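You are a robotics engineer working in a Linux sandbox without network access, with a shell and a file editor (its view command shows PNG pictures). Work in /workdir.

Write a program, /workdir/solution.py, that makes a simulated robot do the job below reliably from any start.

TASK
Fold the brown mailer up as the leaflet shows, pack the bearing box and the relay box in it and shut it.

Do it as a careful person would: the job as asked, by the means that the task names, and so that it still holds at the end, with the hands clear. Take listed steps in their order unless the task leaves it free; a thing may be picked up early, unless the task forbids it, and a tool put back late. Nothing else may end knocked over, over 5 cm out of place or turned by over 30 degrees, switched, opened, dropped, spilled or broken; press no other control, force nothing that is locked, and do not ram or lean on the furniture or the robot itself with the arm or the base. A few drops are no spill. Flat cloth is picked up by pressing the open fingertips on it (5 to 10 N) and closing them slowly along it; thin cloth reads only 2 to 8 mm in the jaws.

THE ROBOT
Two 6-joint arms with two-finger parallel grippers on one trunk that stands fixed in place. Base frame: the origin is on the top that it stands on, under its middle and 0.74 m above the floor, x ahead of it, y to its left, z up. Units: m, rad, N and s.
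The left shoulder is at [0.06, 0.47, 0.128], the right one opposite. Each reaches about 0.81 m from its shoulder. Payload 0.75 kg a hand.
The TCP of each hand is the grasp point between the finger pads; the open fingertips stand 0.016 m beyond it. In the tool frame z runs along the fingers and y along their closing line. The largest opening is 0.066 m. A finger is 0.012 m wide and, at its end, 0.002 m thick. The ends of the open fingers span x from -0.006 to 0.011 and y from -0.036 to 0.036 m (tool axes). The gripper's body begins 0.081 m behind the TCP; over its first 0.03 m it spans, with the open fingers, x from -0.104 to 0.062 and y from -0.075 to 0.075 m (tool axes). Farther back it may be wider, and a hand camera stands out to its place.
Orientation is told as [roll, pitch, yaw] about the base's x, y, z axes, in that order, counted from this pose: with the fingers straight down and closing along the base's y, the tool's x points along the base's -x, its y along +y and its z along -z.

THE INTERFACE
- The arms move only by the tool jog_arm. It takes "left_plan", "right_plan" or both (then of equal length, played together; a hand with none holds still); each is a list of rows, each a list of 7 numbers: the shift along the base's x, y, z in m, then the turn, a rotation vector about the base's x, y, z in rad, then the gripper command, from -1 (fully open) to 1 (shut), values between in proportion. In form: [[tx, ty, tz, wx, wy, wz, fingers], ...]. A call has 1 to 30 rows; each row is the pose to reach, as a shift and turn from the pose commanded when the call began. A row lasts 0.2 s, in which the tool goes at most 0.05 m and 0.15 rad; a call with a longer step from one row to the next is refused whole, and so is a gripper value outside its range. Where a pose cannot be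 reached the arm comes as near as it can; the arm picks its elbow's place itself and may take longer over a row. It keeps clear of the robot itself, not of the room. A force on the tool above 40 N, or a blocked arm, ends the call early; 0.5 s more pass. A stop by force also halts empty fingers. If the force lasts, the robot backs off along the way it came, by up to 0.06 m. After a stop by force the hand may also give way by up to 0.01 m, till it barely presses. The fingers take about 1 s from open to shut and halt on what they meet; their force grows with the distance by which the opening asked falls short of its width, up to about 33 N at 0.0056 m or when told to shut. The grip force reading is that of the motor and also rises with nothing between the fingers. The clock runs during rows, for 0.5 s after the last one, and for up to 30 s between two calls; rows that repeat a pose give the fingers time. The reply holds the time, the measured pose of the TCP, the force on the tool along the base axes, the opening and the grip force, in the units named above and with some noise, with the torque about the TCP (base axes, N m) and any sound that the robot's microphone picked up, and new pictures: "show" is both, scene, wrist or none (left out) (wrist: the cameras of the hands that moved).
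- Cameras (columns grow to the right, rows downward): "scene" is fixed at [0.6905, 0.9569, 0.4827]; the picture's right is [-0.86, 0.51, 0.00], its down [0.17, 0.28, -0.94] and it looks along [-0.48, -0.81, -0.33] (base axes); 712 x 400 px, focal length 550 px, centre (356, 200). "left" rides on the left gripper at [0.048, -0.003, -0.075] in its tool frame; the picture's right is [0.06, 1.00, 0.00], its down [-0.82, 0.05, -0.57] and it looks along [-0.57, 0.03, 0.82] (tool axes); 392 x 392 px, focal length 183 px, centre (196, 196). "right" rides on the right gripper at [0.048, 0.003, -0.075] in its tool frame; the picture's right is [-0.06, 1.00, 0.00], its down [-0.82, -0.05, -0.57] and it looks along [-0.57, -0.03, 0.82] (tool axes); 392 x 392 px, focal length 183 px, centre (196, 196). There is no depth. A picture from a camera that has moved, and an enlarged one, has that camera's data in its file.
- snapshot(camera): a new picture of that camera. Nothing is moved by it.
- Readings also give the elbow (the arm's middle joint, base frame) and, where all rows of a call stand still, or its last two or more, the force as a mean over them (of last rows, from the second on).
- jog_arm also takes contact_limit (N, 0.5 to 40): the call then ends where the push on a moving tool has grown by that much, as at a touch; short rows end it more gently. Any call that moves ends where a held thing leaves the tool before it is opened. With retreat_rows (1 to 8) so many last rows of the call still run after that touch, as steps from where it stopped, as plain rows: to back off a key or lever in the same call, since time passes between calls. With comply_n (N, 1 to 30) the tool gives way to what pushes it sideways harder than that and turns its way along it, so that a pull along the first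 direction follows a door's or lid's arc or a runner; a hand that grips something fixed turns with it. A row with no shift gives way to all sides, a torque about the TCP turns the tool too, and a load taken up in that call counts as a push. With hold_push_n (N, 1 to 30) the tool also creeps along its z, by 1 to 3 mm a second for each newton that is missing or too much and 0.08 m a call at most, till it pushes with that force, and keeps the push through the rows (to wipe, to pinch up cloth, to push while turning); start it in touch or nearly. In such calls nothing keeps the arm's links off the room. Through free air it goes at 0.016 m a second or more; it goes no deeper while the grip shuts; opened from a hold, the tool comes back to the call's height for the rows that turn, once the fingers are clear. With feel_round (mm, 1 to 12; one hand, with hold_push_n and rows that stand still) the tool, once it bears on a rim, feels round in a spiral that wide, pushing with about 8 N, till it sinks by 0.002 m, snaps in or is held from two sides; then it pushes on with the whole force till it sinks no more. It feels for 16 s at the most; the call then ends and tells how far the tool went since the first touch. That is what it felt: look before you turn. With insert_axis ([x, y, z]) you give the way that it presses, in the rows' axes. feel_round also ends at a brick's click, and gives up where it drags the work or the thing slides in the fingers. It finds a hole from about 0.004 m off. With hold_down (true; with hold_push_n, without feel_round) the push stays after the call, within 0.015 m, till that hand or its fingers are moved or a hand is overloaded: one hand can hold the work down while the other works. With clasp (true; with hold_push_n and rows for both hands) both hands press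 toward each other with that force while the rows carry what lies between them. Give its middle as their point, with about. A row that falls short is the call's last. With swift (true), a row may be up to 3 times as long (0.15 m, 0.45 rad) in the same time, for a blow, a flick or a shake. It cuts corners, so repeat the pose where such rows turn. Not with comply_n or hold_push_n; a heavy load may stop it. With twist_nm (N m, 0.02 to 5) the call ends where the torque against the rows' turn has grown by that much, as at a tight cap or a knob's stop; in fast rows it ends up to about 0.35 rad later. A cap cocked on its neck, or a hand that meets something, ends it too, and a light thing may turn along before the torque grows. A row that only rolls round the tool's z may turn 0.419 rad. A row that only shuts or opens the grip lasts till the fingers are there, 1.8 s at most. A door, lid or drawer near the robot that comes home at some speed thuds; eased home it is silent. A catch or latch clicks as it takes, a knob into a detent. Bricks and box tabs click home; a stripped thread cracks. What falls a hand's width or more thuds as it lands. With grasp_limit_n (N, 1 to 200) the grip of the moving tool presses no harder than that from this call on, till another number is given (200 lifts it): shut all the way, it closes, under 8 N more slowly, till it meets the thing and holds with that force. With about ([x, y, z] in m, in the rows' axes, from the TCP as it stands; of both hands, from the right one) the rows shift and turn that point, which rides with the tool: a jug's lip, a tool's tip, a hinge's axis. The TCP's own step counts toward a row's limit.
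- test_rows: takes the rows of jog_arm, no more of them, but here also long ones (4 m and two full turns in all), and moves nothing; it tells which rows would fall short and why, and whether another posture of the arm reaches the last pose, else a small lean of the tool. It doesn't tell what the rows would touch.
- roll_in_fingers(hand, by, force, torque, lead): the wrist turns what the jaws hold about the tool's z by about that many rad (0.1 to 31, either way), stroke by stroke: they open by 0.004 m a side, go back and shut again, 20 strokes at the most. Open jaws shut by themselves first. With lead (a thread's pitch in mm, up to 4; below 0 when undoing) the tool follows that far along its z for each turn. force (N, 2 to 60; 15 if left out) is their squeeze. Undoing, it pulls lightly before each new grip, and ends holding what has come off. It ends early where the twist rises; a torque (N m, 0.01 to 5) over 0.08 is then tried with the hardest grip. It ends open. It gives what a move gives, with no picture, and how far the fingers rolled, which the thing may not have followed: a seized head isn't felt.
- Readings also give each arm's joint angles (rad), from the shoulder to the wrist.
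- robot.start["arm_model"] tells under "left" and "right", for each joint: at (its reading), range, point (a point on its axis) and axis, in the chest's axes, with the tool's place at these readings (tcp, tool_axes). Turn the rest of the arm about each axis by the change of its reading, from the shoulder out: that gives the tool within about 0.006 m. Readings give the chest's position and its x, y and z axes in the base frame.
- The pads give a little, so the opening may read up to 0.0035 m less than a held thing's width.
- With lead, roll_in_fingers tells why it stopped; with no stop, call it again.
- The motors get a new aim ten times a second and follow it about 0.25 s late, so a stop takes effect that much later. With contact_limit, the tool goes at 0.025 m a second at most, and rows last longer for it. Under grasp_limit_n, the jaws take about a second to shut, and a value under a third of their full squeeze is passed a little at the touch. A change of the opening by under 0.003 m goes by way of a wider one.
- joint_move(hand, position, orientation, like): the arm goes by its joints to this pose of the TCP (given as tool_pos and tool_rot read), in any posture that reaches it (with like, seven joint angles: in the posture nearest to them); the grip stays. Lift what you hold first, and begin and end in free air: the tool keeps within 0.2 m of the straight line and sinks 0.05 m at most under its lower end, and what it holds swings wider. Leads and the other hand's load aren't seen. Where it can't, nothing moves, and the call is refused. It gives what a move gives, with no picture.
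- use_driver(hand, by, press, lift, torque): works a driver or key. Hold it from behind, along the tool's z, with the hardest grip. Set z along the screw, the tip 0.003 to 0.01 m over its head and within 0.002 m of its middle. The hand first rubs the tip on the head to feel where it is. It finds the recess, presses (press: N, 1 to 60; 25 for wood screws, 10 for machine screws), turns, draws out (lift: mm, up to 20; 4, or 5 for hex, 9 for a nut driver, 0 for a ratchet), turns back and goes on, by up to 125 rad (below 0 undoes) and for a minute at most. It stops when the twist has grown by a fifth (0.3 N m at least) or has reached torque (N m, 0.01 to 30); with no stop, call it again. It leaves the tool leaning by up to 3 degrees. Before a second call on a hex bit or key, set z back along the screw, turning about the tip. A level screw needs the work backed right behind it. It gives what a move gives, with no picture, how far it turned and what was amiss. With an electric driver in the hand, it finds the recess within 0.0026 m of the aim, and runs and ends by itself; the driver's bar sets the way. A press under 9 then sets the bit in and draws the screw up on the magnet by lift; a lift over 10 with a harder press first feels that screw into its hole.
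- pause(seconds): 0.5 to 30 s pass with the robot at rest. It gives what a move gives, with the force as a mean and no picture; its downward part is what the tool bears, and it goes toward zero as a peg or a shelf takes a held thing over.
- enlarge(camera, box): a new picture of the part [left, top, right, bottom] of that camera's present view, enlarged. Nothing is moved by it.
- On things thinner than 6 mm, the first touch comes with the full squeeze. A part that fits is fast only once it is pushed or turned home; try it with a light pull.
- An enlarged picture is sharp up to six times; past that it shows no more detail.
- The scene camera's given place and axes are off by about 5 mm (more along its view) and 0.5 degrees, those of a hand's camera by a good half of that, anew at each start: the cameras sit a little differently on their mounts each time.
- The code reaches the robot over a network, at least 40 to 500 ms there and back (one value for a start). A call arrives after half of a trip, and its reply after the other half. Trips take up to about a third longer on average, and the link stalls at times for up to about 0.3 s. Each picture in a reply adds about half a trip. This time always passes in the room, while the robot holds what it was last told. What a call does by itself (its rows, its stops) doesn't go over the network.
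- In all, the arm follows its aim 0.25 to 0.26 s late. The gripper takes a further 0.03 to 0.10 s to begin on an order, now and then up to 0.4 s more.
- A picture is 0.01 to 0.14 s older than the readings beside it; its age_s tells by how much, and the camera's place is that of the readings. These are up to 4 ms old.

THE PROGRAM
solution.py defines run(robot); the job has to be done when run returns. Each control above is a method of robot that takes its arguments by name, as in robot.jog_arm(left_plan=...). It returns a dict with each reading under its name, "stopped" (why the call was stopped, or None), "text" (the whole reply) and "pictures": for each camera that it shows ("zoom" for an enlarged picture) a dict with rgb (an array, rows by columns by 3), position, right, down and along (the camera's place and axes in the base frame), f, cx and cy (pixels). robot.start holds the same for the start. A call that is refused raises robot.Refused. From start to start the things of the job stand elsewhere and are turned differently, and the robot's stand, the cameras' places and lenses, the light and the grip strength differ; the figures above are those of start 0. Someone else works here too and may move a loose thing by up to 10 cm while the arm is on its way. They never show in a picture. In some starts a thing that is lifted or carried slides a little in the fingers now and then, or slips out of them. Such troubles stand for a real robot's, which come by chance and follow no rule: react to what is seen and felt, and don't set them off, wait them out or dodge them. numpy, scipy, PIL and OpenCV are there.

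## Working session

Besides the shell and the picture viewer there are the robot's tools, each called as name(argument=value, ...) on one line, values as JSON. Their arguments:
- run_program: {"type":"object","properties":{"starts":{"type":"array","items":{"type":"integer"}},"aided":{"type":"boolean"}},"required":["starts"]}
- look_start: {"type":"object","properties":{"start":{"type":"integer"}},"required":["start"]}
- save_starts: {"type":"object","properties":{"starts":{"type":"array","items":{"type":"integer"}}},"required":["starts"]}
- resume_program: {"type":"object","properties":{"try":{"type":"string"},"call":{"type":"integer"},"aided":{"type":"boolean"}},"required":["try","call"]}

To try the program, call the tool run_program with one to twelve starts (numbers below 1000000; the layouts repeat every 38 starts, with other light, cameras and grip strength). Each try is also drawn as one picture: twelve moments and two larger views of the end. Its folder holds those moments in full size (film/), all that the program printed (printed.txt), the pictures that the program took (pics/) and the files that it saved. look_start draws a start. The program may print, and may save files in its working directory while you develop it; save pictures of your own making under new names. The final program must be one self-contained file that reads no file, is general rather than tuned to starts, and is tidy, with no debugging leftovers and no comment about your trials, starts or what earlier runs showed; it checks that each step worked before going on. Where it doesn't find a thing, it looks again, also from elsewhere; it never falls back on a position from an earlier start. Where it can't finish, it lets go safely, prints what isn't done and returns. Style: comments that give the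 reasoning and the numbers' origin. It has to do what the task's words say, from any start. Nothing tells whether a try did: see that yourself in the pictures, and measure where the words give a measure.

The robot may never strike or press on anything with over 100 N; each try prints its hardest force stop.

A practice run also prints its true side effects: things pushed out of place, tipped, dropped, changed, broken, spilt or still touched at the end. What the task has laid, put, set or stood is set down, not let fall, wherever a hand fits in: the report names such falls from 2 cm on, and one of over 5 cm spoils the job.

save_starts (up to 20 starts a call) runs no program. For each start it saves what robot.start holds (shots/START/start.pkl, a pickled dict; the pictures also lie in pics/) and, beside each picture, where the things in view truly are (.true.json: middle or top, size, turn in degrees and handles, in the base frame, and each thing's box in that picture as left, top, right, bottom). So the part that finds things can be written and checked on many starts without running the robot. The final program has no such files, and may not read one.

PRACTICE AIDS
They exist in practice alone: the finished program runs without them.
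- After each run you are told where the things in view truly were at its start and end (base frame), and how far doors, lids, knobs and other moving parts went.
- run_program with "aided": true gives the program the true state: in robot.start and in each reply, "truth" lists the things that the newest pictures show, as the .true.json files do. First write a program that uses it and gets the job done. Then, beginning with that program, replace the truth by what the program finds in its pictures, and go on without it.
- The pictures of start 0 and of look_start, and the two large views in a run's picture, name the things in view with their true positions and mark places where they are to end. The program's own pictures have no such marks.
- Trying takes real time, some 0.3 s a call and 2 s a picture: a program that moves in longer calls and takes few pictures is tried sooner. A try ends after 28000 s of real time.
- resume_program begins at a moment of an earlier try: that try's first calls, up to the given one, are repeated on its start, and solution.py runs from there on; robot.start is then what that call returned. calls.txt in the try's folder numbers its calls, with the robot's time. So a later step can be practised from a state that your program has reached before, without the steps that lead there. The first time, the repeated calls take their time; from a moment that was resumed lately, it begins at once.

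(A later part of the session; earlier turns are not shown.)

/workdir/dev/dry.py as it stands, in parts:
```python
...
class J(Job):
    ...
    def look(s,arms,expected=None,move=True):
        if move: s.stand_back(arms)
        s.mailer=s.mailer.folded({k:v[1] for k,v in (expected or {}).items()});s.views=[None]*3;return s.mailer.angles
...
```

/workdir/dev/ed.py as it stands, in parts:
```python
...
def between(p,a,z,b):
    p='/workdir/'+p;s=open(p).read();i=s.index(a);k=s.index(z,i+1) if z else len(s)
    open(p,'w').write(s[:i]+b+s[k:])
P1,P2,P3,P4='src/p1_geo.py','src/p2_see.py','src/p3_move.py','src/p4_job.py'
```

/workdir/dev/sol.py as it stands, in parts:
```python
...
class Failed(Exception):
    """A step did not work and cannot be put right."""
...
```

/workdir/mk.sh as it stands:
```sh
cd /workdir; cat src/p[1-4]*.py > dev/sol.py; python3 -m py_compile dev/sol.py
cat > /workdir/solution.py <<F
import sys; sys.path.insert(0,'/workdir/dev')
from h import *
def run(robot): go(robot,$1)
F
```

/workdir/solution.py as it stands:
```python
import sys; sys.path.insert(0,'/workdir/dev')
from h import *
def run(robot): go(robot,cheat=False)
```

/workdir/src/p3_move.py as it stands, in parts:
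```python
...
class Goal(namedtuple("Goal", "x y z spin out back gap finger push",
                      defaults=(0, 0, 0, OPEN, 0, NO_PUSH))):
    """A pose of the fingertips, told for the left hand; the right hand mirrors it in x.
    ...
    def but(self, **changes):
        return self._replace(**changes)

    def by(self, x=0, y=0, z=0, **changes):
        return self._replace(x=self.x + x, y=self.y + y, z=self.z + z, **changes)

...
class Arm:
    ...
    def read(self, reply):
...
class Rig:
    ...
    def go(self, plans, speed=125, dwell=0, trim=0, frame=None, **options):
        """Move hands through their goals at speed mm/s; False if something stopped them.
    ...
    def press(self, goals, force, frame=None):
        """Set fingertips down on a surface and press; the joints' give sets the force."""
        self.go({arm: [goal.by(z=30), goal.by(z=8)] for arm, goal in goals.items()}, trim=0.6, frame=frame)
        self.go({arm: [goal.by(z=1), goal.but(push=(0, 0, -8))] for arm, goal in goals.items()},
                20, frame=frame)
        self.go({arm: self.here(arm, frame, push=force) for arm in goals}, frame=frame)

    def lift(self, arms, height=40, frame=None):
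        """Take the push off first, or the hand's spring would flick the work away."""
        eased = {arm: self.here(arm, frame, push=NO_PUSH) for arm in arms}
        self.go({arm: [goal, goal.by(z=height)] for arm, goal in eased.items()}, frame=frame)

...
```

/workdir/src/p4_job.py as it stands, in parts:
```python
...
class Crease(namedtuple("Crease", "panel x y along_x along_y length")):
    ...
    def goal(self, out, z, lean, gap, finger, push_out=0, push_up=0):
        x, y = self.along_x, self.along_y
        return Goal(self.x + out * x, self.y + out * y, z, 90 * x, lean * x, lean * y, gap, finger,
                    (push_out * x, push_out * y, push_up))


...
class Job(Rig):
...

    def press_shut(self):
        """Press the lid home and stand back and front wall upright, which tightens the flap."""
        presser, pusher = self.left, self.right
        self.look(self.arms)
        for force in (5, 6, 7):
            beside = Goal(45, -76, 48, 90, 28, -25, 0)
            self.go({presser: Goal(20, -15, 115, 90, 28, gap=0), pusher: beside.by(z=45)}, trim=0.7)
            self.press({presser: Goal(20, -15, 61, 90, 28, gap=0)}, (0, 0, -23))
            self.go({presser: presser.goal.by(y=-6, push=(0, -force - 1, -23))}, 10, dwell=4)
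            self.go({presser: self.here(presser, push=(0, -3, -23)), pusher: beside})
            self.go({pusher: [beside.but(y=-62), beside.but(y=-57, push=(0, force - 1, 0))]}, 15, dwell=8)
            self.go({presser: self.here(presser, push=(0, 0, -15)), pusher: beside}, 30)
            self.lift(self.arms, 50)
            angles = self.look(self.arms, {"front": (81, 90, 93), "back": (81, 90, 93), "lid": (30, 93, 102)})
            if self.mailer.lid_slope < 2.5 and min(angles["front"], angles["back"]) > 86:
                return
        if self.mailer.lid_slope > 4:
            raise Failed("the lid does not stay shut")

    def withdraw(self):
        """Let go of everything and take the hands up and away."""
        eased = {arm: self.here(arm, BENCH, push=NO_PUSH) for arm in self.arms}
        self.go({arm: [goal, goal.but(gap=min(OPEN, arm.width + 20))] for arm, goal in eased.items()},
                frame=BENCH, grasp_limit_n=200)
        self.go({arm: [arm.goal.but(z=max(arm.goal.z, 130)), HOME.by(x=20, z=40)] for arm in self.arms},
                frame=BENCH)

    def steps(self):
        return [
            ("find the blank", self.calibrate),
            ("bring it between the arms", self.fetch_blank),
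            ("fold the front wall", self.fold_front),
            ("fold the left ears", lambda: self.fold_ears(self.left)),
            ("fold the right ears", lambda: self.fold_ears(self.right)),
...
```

View /workdir/runs/067_start0/film.png

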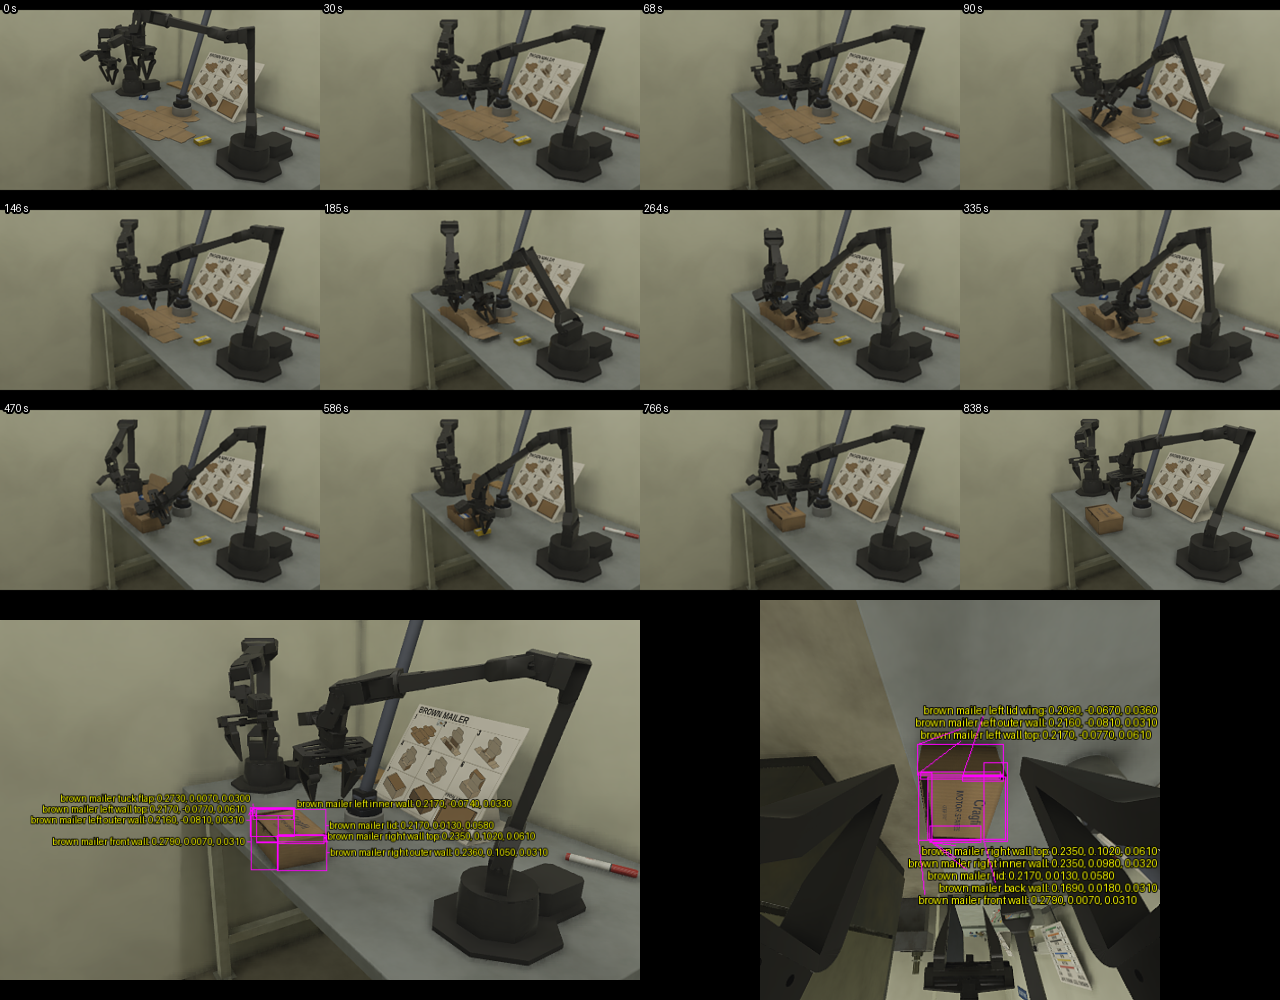

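View /workdir/start0/pics/000_scene.png

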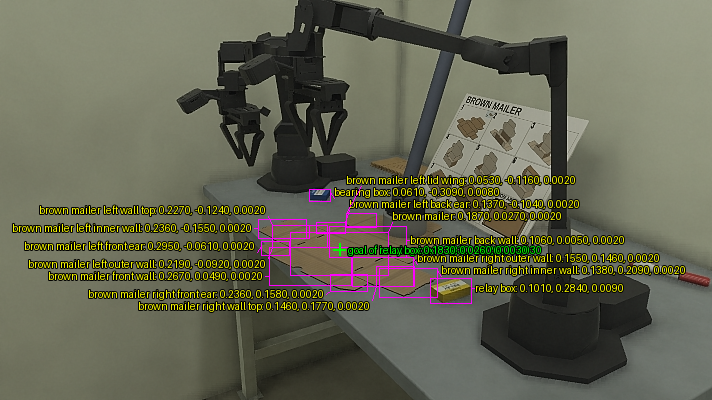

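```bash
cd /workdir && ls pics | head -80; ls shots | head -40; cat shots/0/pics/*scene.true.json | head -150
```

```text
m1.png
ortho_003_start5.png
ortho_003_start8.png
v.png
0
1
10
11
12
13
14
15
16
17
18
19
2
3
4
5
6
7
8
9
{"time_s": 0.0, "things": [{"name": "brown mailer", "centre": [0.187, 0.027, 0.002], "size": [0.186, 0.108, 0.003], "yaw": 105.0, "tilt": 0, "foot_top_z": [0.0, 0.003], "box": [290, 232, 388, 275]}, {"name": "bearing box", "centre": [0.061, -0.309, 0.008], "size": [0.048, 0.048, 0.016], "yaw": -130.0, "tilt": 0, "foot_top_z": [0.0, 0.016], "box": [309, 189, 330, 201]}, {"name": "brown mailer inside", "top": [0.183, 0.026, 0.003], "size": [0.142, 0.081], "yaw": 105.0}, {"name": "relay box", "centre": [0.101, 0.284, 0.009], "size": [0.062, 0.036, 0.017], "yaw": -1.0, "tilt": 0, "foot_top_z": [0.0, 0.017], "box": [430, 278, 471, 303]}, {"name": "brown mailer left front ear", "centre": [0.295, -0.061, 0.002], "handles": [[0.296, -0.08, 0.002]], "moves": "turns", "axis": [-0.97, -0.26, 0.0], "pivot": [0.291, -0.038, 0.002], "now": -0.0, "shut_open": [90.0, 0.0], "box": [261, 241, 289, 255]}, {"name": "brown mailer left wall top", "centre": [0.227, -0.124, 0.002], "moves": "turns", "axis": [-0.97, -0.26, 0.0], "pivot": [0.226, -0.12, 0.002], "now": 0.0, "shut_open": [90.0, 0.0], "box": [272, 225, 309, 238]}, {"name": "brown mailer left outer wall", "centre": [0.219, -0.092, 0.002], "moves": "turns", "axis": [-0.97, -0.26, 0.0], "pivot": [0.211, -0.063, 0.002], "now": -0.0, "shut_open": [90.0, 0.0], "box": [272, 225, 327, 247]}, {"name": "brown mailer left inner wall", "centre": [0.236, -0.155, 0.002], "handles": [[0.241, -0.175, 0.002]], "moves": "turns", "axis": [-0.97, -0.26, 0.0], "pivot": [0.228, -0.127, 0.002], "now": 0.0, "shut_open": [90.0, 0.0],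 "box": [258, 219, 306, 238]}, {"name": "brown mailer front wall", "centre": [0.267, 0.049, 0.002], "moves": "turns", "axis": [0.26, -0.97, 0.0], "pivot": [0.239, 0.041, 0.002], "now": 0.0, "shut_open": [90.0, 0.0], "box": [269, 247, 351, 285]}, {"name": "brown mailer left back ear", "centre": [0.137, -0.104, 0.002], "handles": [[0.145, -0.121, 0.002]], "moves": "turns", "axis": [-0.97, -0.26, 0.0], "pivot": [0.129, -0.082, 0.002], "now": 0.0, "shut_open": [90.0, 0.0], "box": [316, 222, 345, 233]}, {"name": "brown mailer right front ear", "centre": [0.236, 0.158, 0.002], "handles": [[0.228, 0.175, 0.002]], "moves": "turns", "axis": [0.97, 0.26, 0.0], "pivot": [0.245, 0.136, 0.002], "now": -0.0, "shut_open": [90.0, 0.0], "box": [330, 274, 367, 291]}, {"name": "brown mailer right outer wall", "centre": [0.155, 0.146, 0.002], "moves": "turns", "axis": [0.97, 0.26, 0.0], "pivot": [0.162, 0.117, 0.002], "now": -0.0, "shut_open": [90.0, 0.0], "box": [352, 257, 413, 286]}, {"name": "brown mailer back wall", "centre": [0.106, 0.005, 0.002], "moves": "turns", "axis": [-0.26, 0.97, 0.0], "pivot": [0.134, 0.013, 0.002], "now": -0.0, "shut_open": [90.0, 0.0], "box": [329, 226, 406, 257]}, {"name": "brown mailer right wall top", "centre": [0.146, 0.177, 0.002], "moves": "turns", "axis": [0.97, 0.26, 0.0], "pivot": [0.147, 0.174, 0.002], "now": 0.0, "shut_open": [90.0, 0.0], "box": [376, 266, 414, 286]}, {"name": "brown mailer right inner wall", "centre": [0.138, 0.209, 0.002], "handles": [[0.132, 0.229, 0.002]], "moves": "turns", "axis": [0.97, 0.26, 0.0], "pivot": [0.145, 0.181, 0.002], "now": 0.0, "shut_open": [90.0, 0.0], "box": [379, 268, 437, 297]}, {"name": "brown mailer left lid wing", "centre": [0.053, -0.116, 0.002], "handles": [[0.048, -0.139, 0.002]], "moves": "turns", "axis":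 [-0.97, -0.26, 0.0], "pivot": [0.05, -0.095, 0.002], "now": 0.0, "shut_open": [90.0, 0.0], "box": [346, 213, 376, 227]}]}
```

```bash
cd /workdir && cat dev/ed.py && rm -rf src_066 && cp -r src src_067 && python3 - <<'E'
import sys; sys.path.insert(0,'dev')
from ed import *
s=open(P4).read()
a=s.index('    def press_shut(self):'); b=s.index('    def withdraw(self):')
new='''    def press_shut(self):
        """Press the lid home, then stand front and back wall upright, which tightens the flap."""
        self.look(self.arms)
        for force in (10, 13):
            if self.mailer.lid_slope > 0:
                on_lid = Goal(20, -15, 61, 90, 28, gap=0)
                self.go({self.left: on_lid.but(z=115)}, trim=0.7)
                self.press({self.left: on_lid}, (0, 0, -2 * force))
                self.lift([self.left])
            self.squeeze_walls(force)
            angles = self.look(self.arms, {"front": (81, 90, 93), "back": (81, 87, 93), "lid": (30, 93, 102)})
            if self.mailer.lid_slope < 2.5 and min(angles["front"], angles["back"]) > 85:
                return
        if self.mailer.lid_slope > 4:
            raise Failed("the lid does not stay shut")

    def squeeze_walls(self, force):
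        """Push on front and back wall along one line, so that the mailer neither slides nor turns."""
        ways = {self.right: 1, self.left: -1}
        touch = {self.right: Goal(0, -60, 45, 90, 28, -30, 0), self.left: Goal(0, 65, 45, 0, 28, 5, 0)}

        def both(*stages):
            return {arm: [goal.by(y=-ways[arm] * off, z=up, push=(0, ways[arm] * push, 0))
                          for off, up, push in stages] for arm, goal in touch.items()}

        ramp = [(0, 0, force * share) for share in np.linspace(0, 1, 7)]
        self.go(both((18, 55, 0)), trim=0.7)
        self.go(both((18, 0, 0)), trim=0.5)
        self.go(both(*ramp), 25, dwell=15)
        self.go(both(*ramp[::-1], (20, 0, 0)), 25)
        self.go(both((20, 55, 0)))

'''
open(P4,'w').write(s[:a]+new+s[b:])
E
sh mk.sh "src='067_start0',first=14" && python3 dev/dry.py 120 | tail -5
```

```text
def sub(p,a,b,n=1):
    p='/workdir/'+p;s=open(p).read()
    assert s.count(a)>=1,(p,a[:60]); assert n==0 or s.count(a)==n,(p,a[:60],s.count(a))
    open(p,'w').write(s.replace(a,b))
def between(p,a,z,b):
    p='/workdir/'+p;s=open(p).read();i=s.index(a);k=s.index(z,i+1) if z else len(s)
    open(p,'w').write(s[:i]+b+s[k:])
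P1,P2,P3,P4='src/p1_geo.py','src/p2_see.py','src/p3_move.py','src/p4_job.py'
t 732 {'-find:935/sight:924': (11, 0, -110), '+find:935/sight:924': (11, 0, -110), '+find:939/sight:924': (11, 0, -118), '+left_side:1331/roll_side:1305': (9, 0, -105), '+hold:1346/press:756': (0, 0, -30), '+hold:1346/press:757': (0, 0, -29), '+hold:1346/press:759': (0, 0, -28), '-right_side:1340/roll_side:1305': (8, 0, -117), '+let_go:1349/lift:764': (0, 0, -28), '+let_go:1350/stand_back:783': (0, 0, -30), '-find:939/sight:924': (9, 0, -117), '-fold_wing:1380/crease_wing:1398': (24, 0, -113), '+fold_wing:1380/crease_wing:1398': (24, 0, -113), '+fold_flap:1434': (18, 0, -115), '+lower_lid:1453': (5, 0, -110), '-let_go:1349/lift:764': (0, 0, -34)}
```

resume_program(try="067_start0", call=413, aided=true)

```text
start 0: the program ran to its end; ended at 794 s after 17 calls; force stops 0; side effects: none; picture: runs/068_start0/film.png
truly, at the start (base frame, m): brown mailer middle [0.187, 0.027, 0.002], turned 105.0 degrees; bearing box middle [0.061, -0.309, 0.008], turned -130.0 degrees; brown mailer inside top [0.183, 0.026, 0.003], turned 105.0 degrees; relay box middle [0.101, 0.284, 0.009], turned -1.0 degrees; brown mailer left front ear middle [0.295, -0.061, 0.002], turned to -0.0 degrees (shut 90.0, open 0.0); brown mailer left wall top middle [0.227, -0.124, 0.002], turned to 0.0 degrees (shut 90.0, open 0.0); brown mailer left outer wall middle [0.219, -0.092, 0.002], turned to -0.0 degrees (shut 90.0, open 0.0); brown mailer left inner wall middle [0.236, -0.155, 0.002], turned to 0.0 degrees (shut 90.0, open 0.0); brown mailer front wall middle [0.267, 0.049, 0.002], turned to 0.0 degrees (shut 90.0, open 0.0); brown mailer left back ear middle [0.137, -0.104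, 0.002], turned to 0.0 degrees (shut 90.0, open 0.0); brown mailer right front ear middle [0.236, 0.158, 0.002], turned to -0.0 degrees (shut 90.0, open 0.0); brown mailer right outer wall middle [0.155, 0.146, 0.002], turned to -0.0 degrees (shut 90.0, open 0.0); brown mailer back wall middle [0.106, 0.005, 0.002], turned to -0.0 degrees (shut 90.0, open 0.0); brown mailer right wall top middle [0.146, 0.177, 0.002], turned to 0.0 degrees (shut 90.0, open 0.0); brown mailer right inner wall middle [0.138, 0.209, 0.002], turned to 0.0 degrees (shut 90.0, open 0.0); brown mailer left lid wing middle [0.053, -0.116, 0.002], turned to 0.0 degrees (shut 90.0, open 0.0)
truly, at the end (base frame, m): brown mailer left wall top middle [0.193, -0.102, 0.061], turned to 79.7 degrees (shut 90.0, open 0.0); brown mailer right wall top middle [0.219, 0.077, 0.061], turned to 82.9 degrees (shut 90.0, open 0.0); brown mailer left outer wall middle [0.192, -0.105, 0.031], turned to 89.6 degrees (shut 90.0, open 0.0); brown mailer left lid wing middle [0.191, -0.092, 0.037], turned to 94.6 degrees (shut 90.0, open 0.0); brown mailer left inner wall middle [0.193, -0.098, 0.033], turned to 99.5 degrees (shut 90.0, open 0.0); brown mailer right outer wall middle [0.219, 0.08, 0.031], turned to 89.6 degrees (shut 90.0, open 0.0); brown mailer right lid wing middle [0.215, 0.068, 0.037], turned to 93.7 degrees (shut 90.0, open 0.0); brown mailer right inner wall middle [0.218, 0.073, 0.032], turned to 96.3 degrees (shut 90.0, open 0.0); brown mailer lid middle [0.203, -0.012, 0.058], turned to 93.0 degrees (shut 90.0, open 0.0); brown mailer front wall middle [0.258, -0.02, 0.031], turned to 91.2 degrees (shut 90.0, open 0.0); brown mailer tuck flap middle [0.255, -0.02, 0.03], turned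 to 86.5 degrees (shut 90.0, open 0.0); brown mailer back wall middle [0.152, -0.005, 0.031], turned to 89.4 degrees (shut 90.0, open 0.0)
truly, parts that move: brown mailer left front ear turns from 90 (shut) to 0 (open) degrees: -0 at the start, -27.8 to 157.5 on the way, 89.5 at the end; brown mailer left wall top turns from 90 (shut) to 0 (open) degrees: 0 at the start, 0 to 87.2 on the way, 79.7 at the end; brown mailer left outer wall turns from 90 (shut) to 0 (open) degrees: -0 at the start, -0.2 to 90.9 on the way, 89.6 at the end; brown mailer left inner wall turns from 90 (shut) to 0 (open) degrees: 0 at the start, 0 to 110.8 on the way, 99.5 at the end; brown mailer front wall turns from 90 (shut) to 0 (open) degrees: 0 at the start, 0 to 148.2 on the way, 91.2 at the end; brown mailer left back ear turns from 90 (shut) to 0 (open) degrees: 0 at the start, 0 to 171.6 on the way, 89.5 at the end; brown mailer right front ear turns from 90 (shut) to 0 (open) degrees: -0 at the start, -27.8 to 157.7 on the way, 89.5 at the end; brown mailer right outer wall turns from 90 (shut) to 0 (open) degrees: -0 at the start, -0.2 to 90.9 on the way, 89.6 at the end
```

```bash
cd /workdir && sed -n '/== 14/,$p' runs/068_start0/log.txt | cut -c1-200; python3 - <<'E'
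import sys; sys.path.insert(0,'dev')
from ed import *
between(P4,'def run(robot):',None,'''def run(robot):
    job = Job(robot)
    steps = job.steps()
    try:
        while steps:
            steps[0][1]()
            steps.pop(0)
        print("The mailer is folded, packed and shut.")
    except Exception as trouble:    # whatever went wrong, the hands must still let go
        print("Stopped: %s. Not done: %s." % (trouble, "; ".join(name for name, _ in steps)))
    try:
        job.withdraw()
    except robot.Refused as trouble:
        print("The hands could not be taken away: %s" % trouble)
''')
E
cat src/p[1-4]*.py > solution.py; python3 -m py_compile solution.py
```

```text
== 14 press the mailer shut
414 look:790/stand_back:783 +[164   0 129] e[ 0  0 -1] F[ 0  2 -8] w66 -[156 -19 129] e[ 0  1 -1] F[-1 -2  5] w66 | 
look 417 q0.44 0s M(210 -3 87)  err(-0.9 0.3 -0.4) top-:87/80 inner-:93/100 top+:87/83
418 press_shut:1502/squeeze_walls:1519 +[ -1  82 104] e[-1 -1  4] F[11  2 -1] w0 -[  1 -77 102] e[1 1 2] F[10  9 -1] w0 | 
419 press_shut:1502/squeeze_walls:1520 +[-2 84 45] e[-2  1  0] F[-3 -1  6] w0 -[  1 -78  47] e[1 0 2] F[-1 -1  4] w0 | 
420 press_shut:1502/squeeze_walls:1521 +[-2 64 46] e[-2 -1  1] F[13 18  4] w0 -[  3 -61  41] e[ 3 -1 -4] F[ -7 -22  -4] w0 | front=91 back=89 lid=93 flap=86 dM(-8 1 -5) t0
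421 press_shut:1502/squeeze_walls:1522 +[ 2 83 41] e[ 2 -2 -4] F[-14  -4  -3] w0 -[ -1 -81  46] e[-1 -1  1] F[10  9  0] w0 | 
422 press_shut:1502/squeeze_walls:1523 +[ 2 85 95] e[ 2  0 -5] F[-1 -1 -9] w0 -[ -2 -83  94] e[-2 -3 -6] F[-2 -1 -7] w0 | 
423 look:790/stand_back:783 +[167  -3 125] e[ 3 -2 -5] F[-8 -5  0] w66 -[155 -22 126] e[-1 -2 -4] F[-8 -6  2] w66 | 
look 426 q0.49 1s M(208 -12 82) front=92 back=89 lid=92 err(-1.3 0.6 -0.3) top-:88/80 inner-:93/100 top+:87/83 flap:79/86
427 wait:675 | 
428 withdraw:1528 +[176  10 124] e[ 0 -1 -1] F[-9 -8  1] w66 -[143 -35 123] e[ 0  0 -3] F[-1 -1  6] w66 | 
429 withdraw:1530 +[191  16 169] e[-1 -1 -1] F[-2  0 -7] w66 -[163 -36 169] e[-1 -1 -1] F[-2 -1 -6] w66 | 
```

run_program(starts=[39,40,42,44])

```text
start 39: the program ran to its end; ended at 904 s after 424 calls; force stops 0; side effects: none; picture: runs/069_start39/film.png
truly, at the start (base frame, m): brown mailer middle [0.226, 0.013, 0.002], turned 75.0 degrees; bearing box middle [0.128, -0.266, 0.008], turned -114.0 degrees; brown mailer inside top [0.223, 0.014, 0.003], turned 75.0 degrees; relay box middle [0.174, 0.254, 0.009], turned -109.0 degrees; brown mailer left front ear middle [0.276, -0.119, 0.002], turned to -0.0 degrees (shut 90.0, open 0.0); brown mailer left outer wall middle [0.194, -0.106, 0.002], turned to -0.0 degrees (shut 90.0, open 0.0); brown mailer left wall top middle [0.185, -0.138, 0.002], turned to 0.0 degrees (shut 90.0, open 0.0); brown mailer right front ear middle [0.336, 0.101, 0.002], turned to -0.0 degrees (shut 90.0, open 0.0); brown mailer right wall top middle [0.267, 0.163, 0.002], turned to 0.0 degrees (shut 90.0, open 0.0); brown mailer left inner wall middle [0.177, -0.169, 0.002], turned to 0.0 degrees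 (shut 90.0, open 0.0); brown mailer right outer wall middle [0.259, 0.131, 0.002], turned to -0.0 degrees (shut 90.0, open 0.0); brown mailer right inner wall middle [0.276, 0.194, 0.002], turned to 0.0 degrees (shut 90.0, open 0.0); brown mailer front wall middle [0.307, -0.009, 0.002], turned to 0.0 degrees (shut 90.0, open 0.0); brown mailer right back ear middle [0.177, 0.144, 0.002], turned to 0.0 degrees (shut 90.0, open 0.0); brown mailer left back ear middle [0.117, -0.075, 0.002], turned to 0.0 degrees (shut 90.0, open 0.0); brown mailer back wall middle [0.146, 0.035, 0.002], turned to -0.0 degrees (shut 90.0, open 0.0)
truly, at the end (base frame, m): brown mailer left wall top middle [0.187, -0.099, 0.061], turned to 82.1 degrees (shut 90.0, open 0.0); brown mailer right wall top middle [0.222, 0.078, 0.061], turned to 87.1 degrees (shut 90.0, open 0.0); brown mailer left outer wall middle [0.187, -0.102, 0.031], turned to 89.6 degrees (shut 90.0, open 0.0); brown mailer left lid wing middle [0.187, -0.089, 0.037], turned to 95.1 degrees (shut 90.0, open 0.0); brown mailer left inner wall middle [0.188, -0.095, 0.032], turned to 97.2 degrees (shut 90.0, open 0.0); brown mailer right outer wall middle [0.223, 0.081, 0.031], turned to 89.5 degrees (shut 90.0, open 0.0); brown mailer right lid wing middle [0.217, 0.068, 0.037], turned to 95.1 degrees (shut 90.0, open 0.0); brown mailer right inner wall middle [0.221, 0.074, 0.032], turned to 92.2 degrees (shut 90.0, open 0.0); brown mailer lid middle [0.202, -0.01, 0.058], turned to 92.9 degrees (shut 90.0, open 0.0); brown mailer front wall middle [0.257, -0.021, 0.031], turned to 91.2 degrees (shut 90.0, open 0.0); brown mailer back wall middle [0.151, 0.0, 0.031], turned to 89.4 degrees (shut 90.0, open 0.0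); leaflet middle [-0.188, -0.098, 0.133], turned 87.0 degrees
truly, parts that move: brown mailer left front ear turns from 90 (shut) to 0 (open) degrees: -0 at the start, -27.8 to 159.5 on the way, 89.5 at the end; brown mailer left outer wall turns from 90 (shut) to 0 (open) degrees: -0 at the start, -0.2 to 91 on the way, 89.6 at the end; brown mailer left wall top turns from 90 (shut) to 0 (open) degrees: 0 at the start, 0 to 88.4 on the way, 82.1 at the end; brown mailer right front ear turns from 90 (shut) to 0 (open) degrees: -0 at the start, -27.8 to 157.6 on the way, 89.5 at the end; brown mailer right wall top turns from 90 (shut) to 0 (open) degrees: 0 at the start, 0 to 98.4 on the way, 87.1 at the end; brown mailer left inner wall turns from 90 (shut) to 0 (open) degrees: 0 at the start, 0 to 111 on the way, 97.2 at the end; brown mailer right outer wall turns from 90 (shut) to 0 (open) degrees: -0 at the start, -0.2 to 90.6 on the way, 89.5 at the end; brown mailer right inner wall turns from 90 (shut) to 0 (open) degrees: 0 at the start, 0 to 108.7 on the way, 92.2 at the end
The mailer is folded, packed and shut.

start 40: the program ran to its end; ended at 500 s after 262 calls; force stops 1, the hardest at 40 N; side effects: none; picture: runs/069_start40/film.png
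truly, at the start (base frame, m): brown mailer middle [0.16, -0.004, 0.002], turned 99.0 degrees; bearing box middle [0.03, -0.255, 0.008], turned -55.0 degrees; brown mailer inside top [0.156, -0.004, 0.003], turned 99.0 degrees; relay box middle [0.026, 0.191, 0.009], turned -130.0 degrees; brown mailer right front ear middle [0.223, 0.122, 0.002], turned to -0.0 degrees (shut 90.0, open 0.0); brown mailer front wall middle [0.242, 0.009, 0.002], turned to 0.0 degrees (shut 90.0, open 0.0); brown mailer left front ear middle [0.259, -0.103, 0.002], turned to -0.0 degrees (shut 90.0, open 0.0); brown mailer left wall top middle [0.184, -0.158, 0.002], turned to 0.0 degrees (shut 90.0, open 0.0); brown mailer left inner wall middle [0.189, -0.189, 0.002], turned to 0.0 degrees (shut 90.0, open 0.0); brown mailer right outer wall middle [0.14, 0.118, 0.002], turned to -0.0 degrees (shut 90.0, open 0.0); brown mailer left outer wall middle [0.179, -0.125, 0.002], turned to -0.0 degrees (shut 90.0, open 0.0); brown mailer right wall top middle [0.135, 0.15, 0.002], turned to 0.0 degrees (shut 90.0, open 0.0); brown mailer right inner wall middle [0.13, 0.182, 0.002], turned to 0.0 degrees (shut 90.0, open 0.0); brown mailer left back ear middle [0.097, -0.129, 0.002], turned to 0.0 degrees (shut 90.0, open 0.0); brown mailer right back ear middle [0.06, 0.095, 0.002], turned to 0.0 degrees (shut 90.0, open 0.0); brown mailer back wall middle [0.077, -0.017, 0.002], turned to -0.0 degrees (shut 90.0, open 0.0)
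truly, at the end (base frame, m): brown mailer middle [0.224, -0.008, 0.002], turned 102.0 degrees; brown mailer inside top [0.22, -0.009, 0.003], turned 102.0 degrees; relay box middle [0.08, 0.271, 0.009], turned -130.0 degrees; brown mailer left lid wing middle [0.181, -0.123, 0.113], turned to 0.5 degrees (shut 90.0, open 0.0); brown mailer left inner wall middle [0.247, -0.11, 0.071], turned to 45.8 degrees (shut 90.0, open 0.0); brown mailer left wall top middle [0.252, -0.134, 0.052], turned to 48.4 degrees (shut 90.0, open 0.0); brown mailer right lid wing middle [0.137, 0.079, 0.113], turned to 0.4 degrees (shut 90.0, open 0.0); brown mailer right wall top middle [0.205, 0.08, 0.061], turned to 82.9 degrees (shut 90.0, open 0.0); brown mailer tuck flap middle [0.15, -0.024, 0.19], turned to -0.0 degrees (shut 90.0, open 0.0); brown mailer left back ear middle [0.211, -0.104, 0.032], turned to 87.4 degrees (shut 90.0, open 0.0); brown mailer left outer wall middle [0.248, -0.117, 0.025], turned to 52.1 degrees (shut 90.0, open 0.0); brown mailer right front ear middle [0.236, 0.087, 0.031], turned to 89.4 degrees (shut 90.0, open 0.0); brown mailer right outer wall middle [0.204, 0.083, 0.031], turned to 89.5 degrees (shut 90.0, open 0.0); brown mailer right inner wall middle [0.206, 0.077, 0.032], turned to 96.4 degrees (shut 90.0, open 0.0); brown mailer lid middle [0.159, -0.022, 0.112], turned to 0.1 degrees (shut 90.0, open 0.0); brown mailer left front ear middle [0.275, -0.089, 0.031], turned to 89.3 degrees (shut 90.0, open 0.0)
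truly, parts that move: brown mailer right front ear turns from 90 (shut) to 0 (open) degrees: -0 at the start, -35.6 to 158 on the way, 89.4 at the end; brown mailer front wall turns from 90 (shut) to 0 (open) degrees: 0 at the start, 0 to 150.2 on the way, 86.1 at the end; brown mailer left front ear turns from 90 (shut) to 0 (open) degrees: -0 at the start, -35.6 to 158.9 on the way, 89.3 at the end; brown mailer left wall top turns from 90 (shut) to 0 (open) degrees: 0 at the start, 0 to 86.1 on the way, 48.4 at the end; brown mailer left inner wall turns from 90 (shut) to 0 (open) degrees: 0 at the start, 0 to 82.8 on the way, 45.8 at the end; brown mailer right outer wall turns from 90 (shut) to 0 (open) degrees: -0 at the start, -0.2 to 90.5 on the way, 89.5 at the end; brown mailer left outer wall turns from 90 (shut) to 0 (open) degrees: -0 at the start, -0.2 to 91.9 on the way, 52.1 at the end; brown mailer right wall top turns from 90 (shut) to 0 (open) degrees: 0 at the start, -0.6 to 98.4 on the way, 82.9 at the end
Stopped: the tabs of a side wall are not in their slots. Not done: roll the right side wall; set the tray straight; pack the boxes; fold the wings; fold the tuck flap; lower the lid; tuck the flap in; press the mailer shut.

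start 42: the program ran to its end; ended at 780 s after 407 calls; force stops 0; side effects: none; picture: runs/069_start42/film.png
truly, at the start (base frame, m): brown mailer middle [0.229, -0.033, 0.002], turned 63.0 degrees; bearing box middle [0.037, -0.208, 0.008], turned 58.0 degrees; brown mailer inside top [0.225, -0.032, 0.003], turned 63.0 degrees; relay box middle [0.18, 0.291, 0.009], turned -88.0 degrees; brown mailer right inner wall middle [0.314, 0.135, 0.002], turned to 0.0 degrees (shut 90.0, open 0.0); brown mailer right wall top middle [0.299, 0.106, 0.002], turned to 0.0 degrees (shut 90.0, open 0.0); brown mailer right outer wall middle [0.284, 0.076, 0.002], turned to -0.0 degrees (shut 90.0, open 0.0); brown mailer right front ear middle [0.354, 0.031, 0.002], turned to -0.0 degrees (shut 90.0, open 0.0); brown mailer left front ear middle [0.251, -0.172, 0.002], turned to -0.0 degrees (shut 90.0, open 0.0); brown mailer front wall middle [0.303, -0.071, 0.002], turned to 0.0 degrees (shut 90.0, open 0.0); brown mailer right back ear middle [0.207, 0.105, 0.002], turned to 0.0 degrees (shut 90.0, open 0.0); brown mailer left outer wall middle [0.173, -0.143, 0.002], turned to -0.0 degrees (shut 90.0, open 0.0); brown mailer left wall top middle [0.159, -0.172, 0.002], turned to 0.0 degrees (shut 90.0, open 0.0); brown mailer left inner wall middle [0.144, -0.201, 0.002], turned to 0.0 degrees (shut 90.0, open 0.0); brown mailer right lid wing middle [0.128, 0.134, 0.002], turned to 0.0 degrees (shut 90.0, open 0.0); brown mailer left back ear middle [0.104, -0.098, 0.002], turned to 0.0 degrees (shut 90.0, open 0.0)
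truly, at the end (base frame, m): brown mailer left wall top middle [0.197, -0.092, 0.061], turned to 84.0 degrees (shut 90.0, open 0.0); brown mailer right wall top middle [0.228, 0.086, 0.06], turned to 91.8 degrees (shut 90.0, open 0.0); brown mailer right outer wall middle [0.228, 0.089, 0.031], turned to 89.5 degrees (shut 90.0, open 0.0); brown mailer left outer wall middle [0.196, -0.095, 0.031], turned to 89.6 degrees (shut 90.0, open 0.0); brown mailer right lid wing middle [0.224, 0.076, 0.037], turned to 94.4 degrees (shut 90.0, open 0.0); brown mailer left lid wing middle [0.196, -0.082, 0.037], turned to 94.5 degrees (shut 90.0, open 0.0); brown mailer left inner wall middle [0.197, -0.088, 0.032], turned to 95.3 degrees (shut 90.0, open 0.0); brown mailer right inner wall middle [0.227, 0.082, 0.031], turned to 87.5 degrees (shut 90.0, open 0.0); brown mailer lid middle [0.21, -0.003, 0.058], turned to 92.5 degrees (shut 90.0, open 0.0); brown mailer front wall middle [0.265, -0.012, 0.031], turned to 90.7 degrees (shut 90.0, open 0.0); brown mailer tuck flap middle [0.262, -0.012, 0.03], turned to 86.9 degrees (shut 90.0, open 0.0); brown mailer back wall middle [0.159, 0.006, 0.031], turned to 89.8 degrees (shut 90.0, open 0.0)
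truly, parts that move: brown mailer right inner wall turns from 90 (shut) to 0 (open) degrees: 0 at the start, -0.1 to 109.4 on the way, 87.5 at the end; brown mailer right wall top turns from 90 (shut) to 0 (open) degrees: 0 at the start, 0 to 98 on the way, 91.8 at the end; brown mailer right outer wall turns from 90 (shut) to 0 (open) degrees: -0 at the start, -0.2 to 90.5 on the way, 89.5 at the end; brown mailer right front ear turns from 90 (shut) to 0 (open) degrees: -0 at the start, -32.6 to 156.9 on the way, 89.5 at the end; brown mailer left front ear turns from 90 (shut) to 0 (open) degrees: -0 at the start, -32.6 to 157.3 on the way, 89.5 at the end; brown mailer front wall turns from 90 (shut) to 0 (open) degrees: 0 at the start, 0 to 149.5 on the way, 90.7 at the end; brown mailer right back ear turns from 90 (shut) to 0 (open) degrees: 0 at the start, 0 to 172 on the way, 89.5 at the end; brown mailer left outer wall turns from 90 (shut) to 0 (open) degrees: -0 at the start, -0.2 to 91.1 on the way, 89.6 at the end
The mailer is folded, packed and shut.

start 44: the program ran to its end; ended at 762 s after 392 calls; force stops 0; side effects: none; picture: runs/069_start44/film.png
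truly, at the start (base frame, m): brown mailer middle [0.221, 0.021, 0.002], turned 107.0 degrees; bearing box middle [0.142, -0.189, 0.008], turned -39.0 degrees; brown mailer inside top [0.217, 0.02, 0.003], turned 107.0 degrees; relay box middle [0.014, 0.255, 0.009], turned -161.0 degrees; brown mailer left front ear middle [0.332, -0.064, 0.002], turned to -0.0 degrees (shut 90.0, open 0.0); brown mailer left outer wall middle [0.256, -0.097, 0.002], turned to -0.0 degrees (shut 90.0, open 0.0); brown mailer left wall top middle [0.266, -0.128, 0.002], turned to 0.0 degrees (shut 90.0, open 0.0); brown mailer front wall middle [0.3, 0.045, 0.002], turned to 0.0 degrees (shut 90.0, open 0.0); brown mailer right front ear middle [0.266, 0.153, 0.002], turned to -0.0 degrees (shut 90.0, open 0.0); brown mailer left inner wall middle [0.276, -0.159, 0.002], turned to 0.0 degrees (shut 90.0, open 0.0); brown mailer left back ear middle [0.175, -0.112, 0.002], turned to 0.0 degrees (shut 90.0, open 0.0); brown mailer right wall top middle [0.175, 0.17, 0.002], turned to 0.0 degrees (shut 90.0, open 0.0); brown mailer right inner wall middle [0.166, 0.201, 0.002], turned to 0.0 degrees (shut 90.0, open 0.0); brown mailer right outer wall middle [0.185, 0.138, 0.002], turned to -0.0 degrees (shut 90.0, open 0.0); brown mailer back wall middle [0.141, -0.004, 0.002], turned to -0.0 degrees (shut 90.0, open 0.0); brown mailer left lid wing middle [0.092, -0.127, 0.002], turned to 0.0 degrees (shut 90.0, open 0.0)
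truly, at the end (base frame, m): brown mailer middle [0.218, -0.002, 0.002], turned 81.0 degrees; brown mailer left wall top middle [0.204, -0.091, 0.06], turned to 93.9 degrees (shut 90.0, open 0.0); brown mailer right wall top middle [0.232, 0.087, 0.06], turned to 91.1 degrees (shut 90.0, open 0.0); brown mailer left outer wall middle [0.203, -0.094, 0.031], turned to 89.5 degrees (shut 90.0, open 0.0); brown mailer left front ear middle [0.233, -0.096, 0.029], turned to 89.5 degrees (shut 90.0, open 0.0); brown mailer right outer wall middle [0.233, 0.09, 0.031], turned to 89.5 degrees (shut 90.0, open 0.0); brown mailer left inner wall middle [0.204, -0.087, 0.031], turned to 85.4 degrees (shut 90.0, open 0.0); brown mailer left lid wing middle [0.205, -0.07, 0.043], turned to 126.2 degrees (shut 90.0, open 0.0); brown mailer right lid wing middle [0.229, 0.078, 0.039], turned to 94.7 degrees (shut 90.0, open 0.0); brown mailer right inner wall middle [0.232, 0.083, 0.031], turned to 88.2 degrees (shut 90.0, open 0.0); brown mailer lid middle [0.216, -0.002, 0.06], turned to 91.1 degrees (shut 90.0, open 0.0); brown mailer tuck flap middle [0.268, -0.01, 0.034], turned to 88.5 degrees (shut 90.0, open 0.0); brown mailer front wall middle [0.271, -0.01, 0.031], turned to 91.2 degrees (shut 90.0, open 0.0); brown mailer back wall middle [0.164, 0.007, 0.031], turned to 89.2 degrees (shut 90.0, open 0.0); leaflet middle [-0.176, 0.094, 0.133], turned 95.0 degrees
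truly, parts that move: brown mailer left front ear turns from 90 (shut) to 0 (open) degrees: -0 at the start, -30.3 to 159.1 on the way, 89.5 at the end; brown mailer left outer wall turns from 90 (shut) to 0 (open) degrees: -0 at the start, -0.2 to 90.7 on the way, 89.5 at the end; brown mailer left wall top turns from 90 (shut) to 0 (open) degrees: 0 at the start, 0 to 94.1 on the way, 93.9 at the end; brown mailer front wall turns from 90 (shut) to 0 (open) degrees: 0 at the start, 0 to 149 on the way, 91.2 at the end; brown mailer right front ear turns from 90 (shut) to 0 (open) degrees: -0 at the start, -30.3 to 156.8 on the way, 89.5 at the end; brown mailer left inner wall turns from 90 (shut) to 0 (open) degrees: 0 at the start, 0 to 103.9 on the way, 85.4 at the end; brown mailer left back ear turns from 90 (shut) to 0 (open) degrees: 0 at the start, 0 to 172 on the way, 89.5 at the end; brown mailer right wall top turns from 90 (shut) to 0 (open) degrees: 0 at the start, 0 to 98.2 on the way, 91.1 at the end
The mailer is folded, packed and shut.
```

```bash
cd /workdir; ls runs/069_start40/pics | tail -12; tail -32 runs/069_start40/calls.txt | cut -c1-170; ls runs/069_start44/pics | grep png | tail -62 | tr '\n' ' '
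```

```text
279_right.json
279_right.png
280_zoom.json
280_zoom.png
287_right.json
287_right.png
288_zoom.json
288_zoom.png
300_right.json
300_right.png
301_zoom.json
301_zoom.png
231 433.1 s snapshot
232 433.2 s enlarge
233 436.6 s jog_arm
234 437.8 s jog_arm
235 438.9 s jog_arm
236 439.9 s jog_arm
237 442.1 s jog_arm
238 445.5 s jog_arm
239 445.6 s snapshot
240 445.7 s enlarge
241 449.4 s jog_arm
242 450.4 s jog_arm
243 457.0 s jog_arm
244 460.9 s jog_arm
245 462.7 s jog_arm
246 466.1 s jog_arm
247 466.2 s snapshot
248 466.3 s enlarge
249 470.4 s jog_arm
250 472.8 s jog_arm
251 476.8 s jog_arm
252 478.5 s jog_arm
253 482.9 s jog_arm
254 484.5 s jog_arm
255 486.9 s jog_arm
256 488.3 s jog_arm
257 489.7 s jog_arm
258 493.1 s jog_arm
259 493.2 s snapshot
260 493.3 s enlarge
261 496.1 s jog_arm
262 499.9 s jog_arm
203_zoom.png 207_left.png 208_right.png 209_zoom.png 213_right.png 214_zoom.png 225_left.png 226_zoom.png 229_left.png 230_zoom.png 238_left.png 239_zoom.png 240_left.png 241_zoom.png 253_left.png 254_zoom.png 262_right.png 263_zoom.png 270_right.png 271_zoom.png 285_right.png 286_zoom.png 291_left.png 292_right.png 293_zoom.png 295_right.png 304_right.png 306_right.png 314_right.png 315_zoom.png 320_left.png 328_left.png 330_left.png 339_left.png 340_zoom.png 348_right.png 349_zoom.png 357_right.png 358_zoom.png 364_right.png 365_zoom.png 369_left.png 370_right.png 371_zoom.png 378_left.png 379_zoom.png 386_left.png 387_zoom.png 394_left.png 395_zoom.png 402_left.png 403_zoom.png 413_left.png 414_zoom.png 422_left.png 423_zoom.png 427_left.png 428_right.png 429_zoom.png 436_left.png 437_right.png 438_zoom.png 
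```

```bash
cd /workdir && cat montage.py; R=runs/069_start40/pics; S=runs/069_start44/pics; python3 montage.py pics/m1.png 4 0.9 $R/279_right.png $R/287_right.png $R/300_right.png $S/339_left.png $S/364_right.png $S/386_left.png $S/402_left.png $S/413_left.png
```

```text
import sys
from PIL import Image, ImageDraw
def montage(files,out,cols,scale=1.0,crop=None,labels=None):
    ims=[Image.open(f).convert('RGB') for f in files]
    if crop: ims=[i.crop(crop) for i in ims]
    ims=[i.resize((int(i.width*scale),int(i.height*scale)),Image.LANCZOS) for i in ims]
    w=max(i.width for i in ims);h=max(i.height for i in ims)
    rows=(len(ims)+cols-1)//cols
    M=Image.new('RGB',(w*cols,h*rows))
    d=ImageDraw.Draw(M)
    for k,i in enumerate(ims):
        M.paste(i,((k%cols)*w,(k//cols)*h))
        d.text(((k%cols)*w+3,(k//cols)*h+3),labels[k] if labels else '/'.join(files[k].split('/')[-3:]),fill=(255,255,0))
    M.save(out)
if __name__=='__main__':
    montage(sys.argv[4:],sys.argv[1],int(sys.argv[2]),float(sys.argv[3]))
```

View /workdir/pics/m1.png

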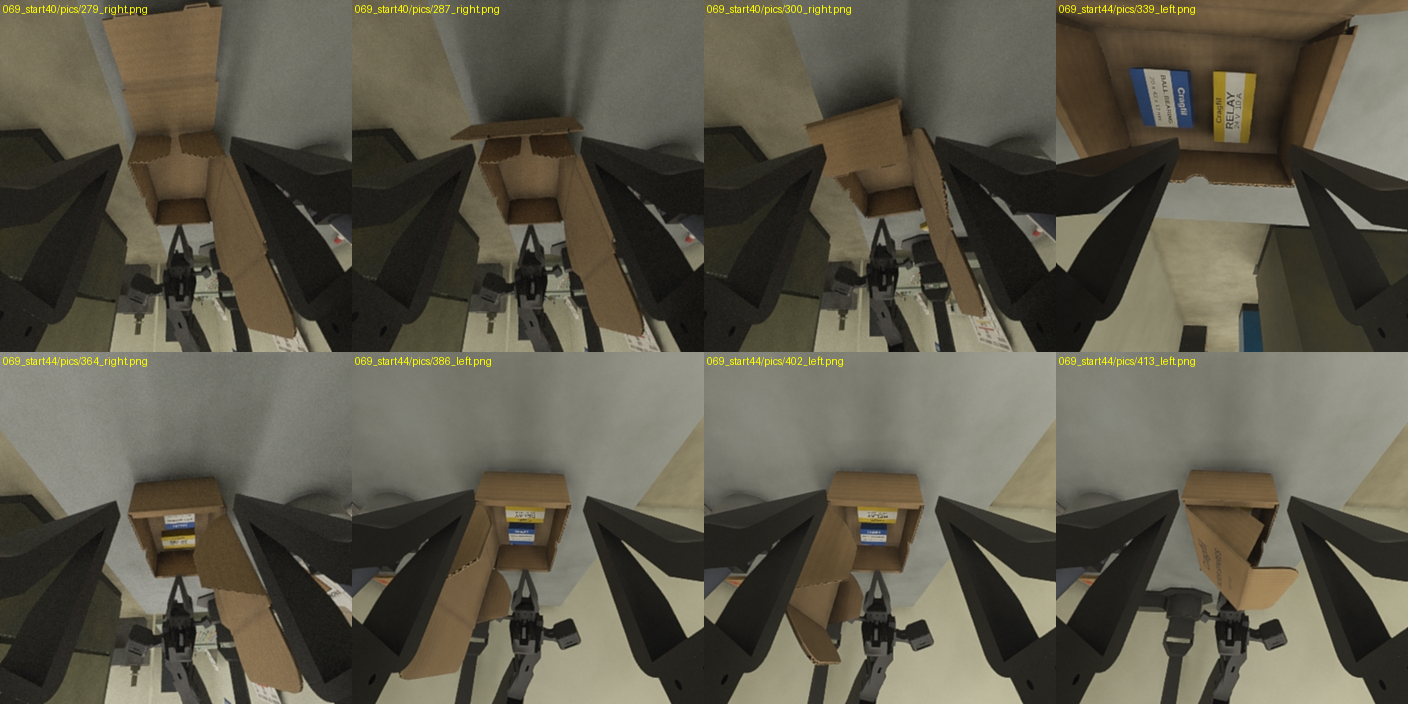

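```bash
cd /workdir && cp solution.py dev/sol_069.py && sh mk.sh 'cheat=False'
```

```text
(no output)
```

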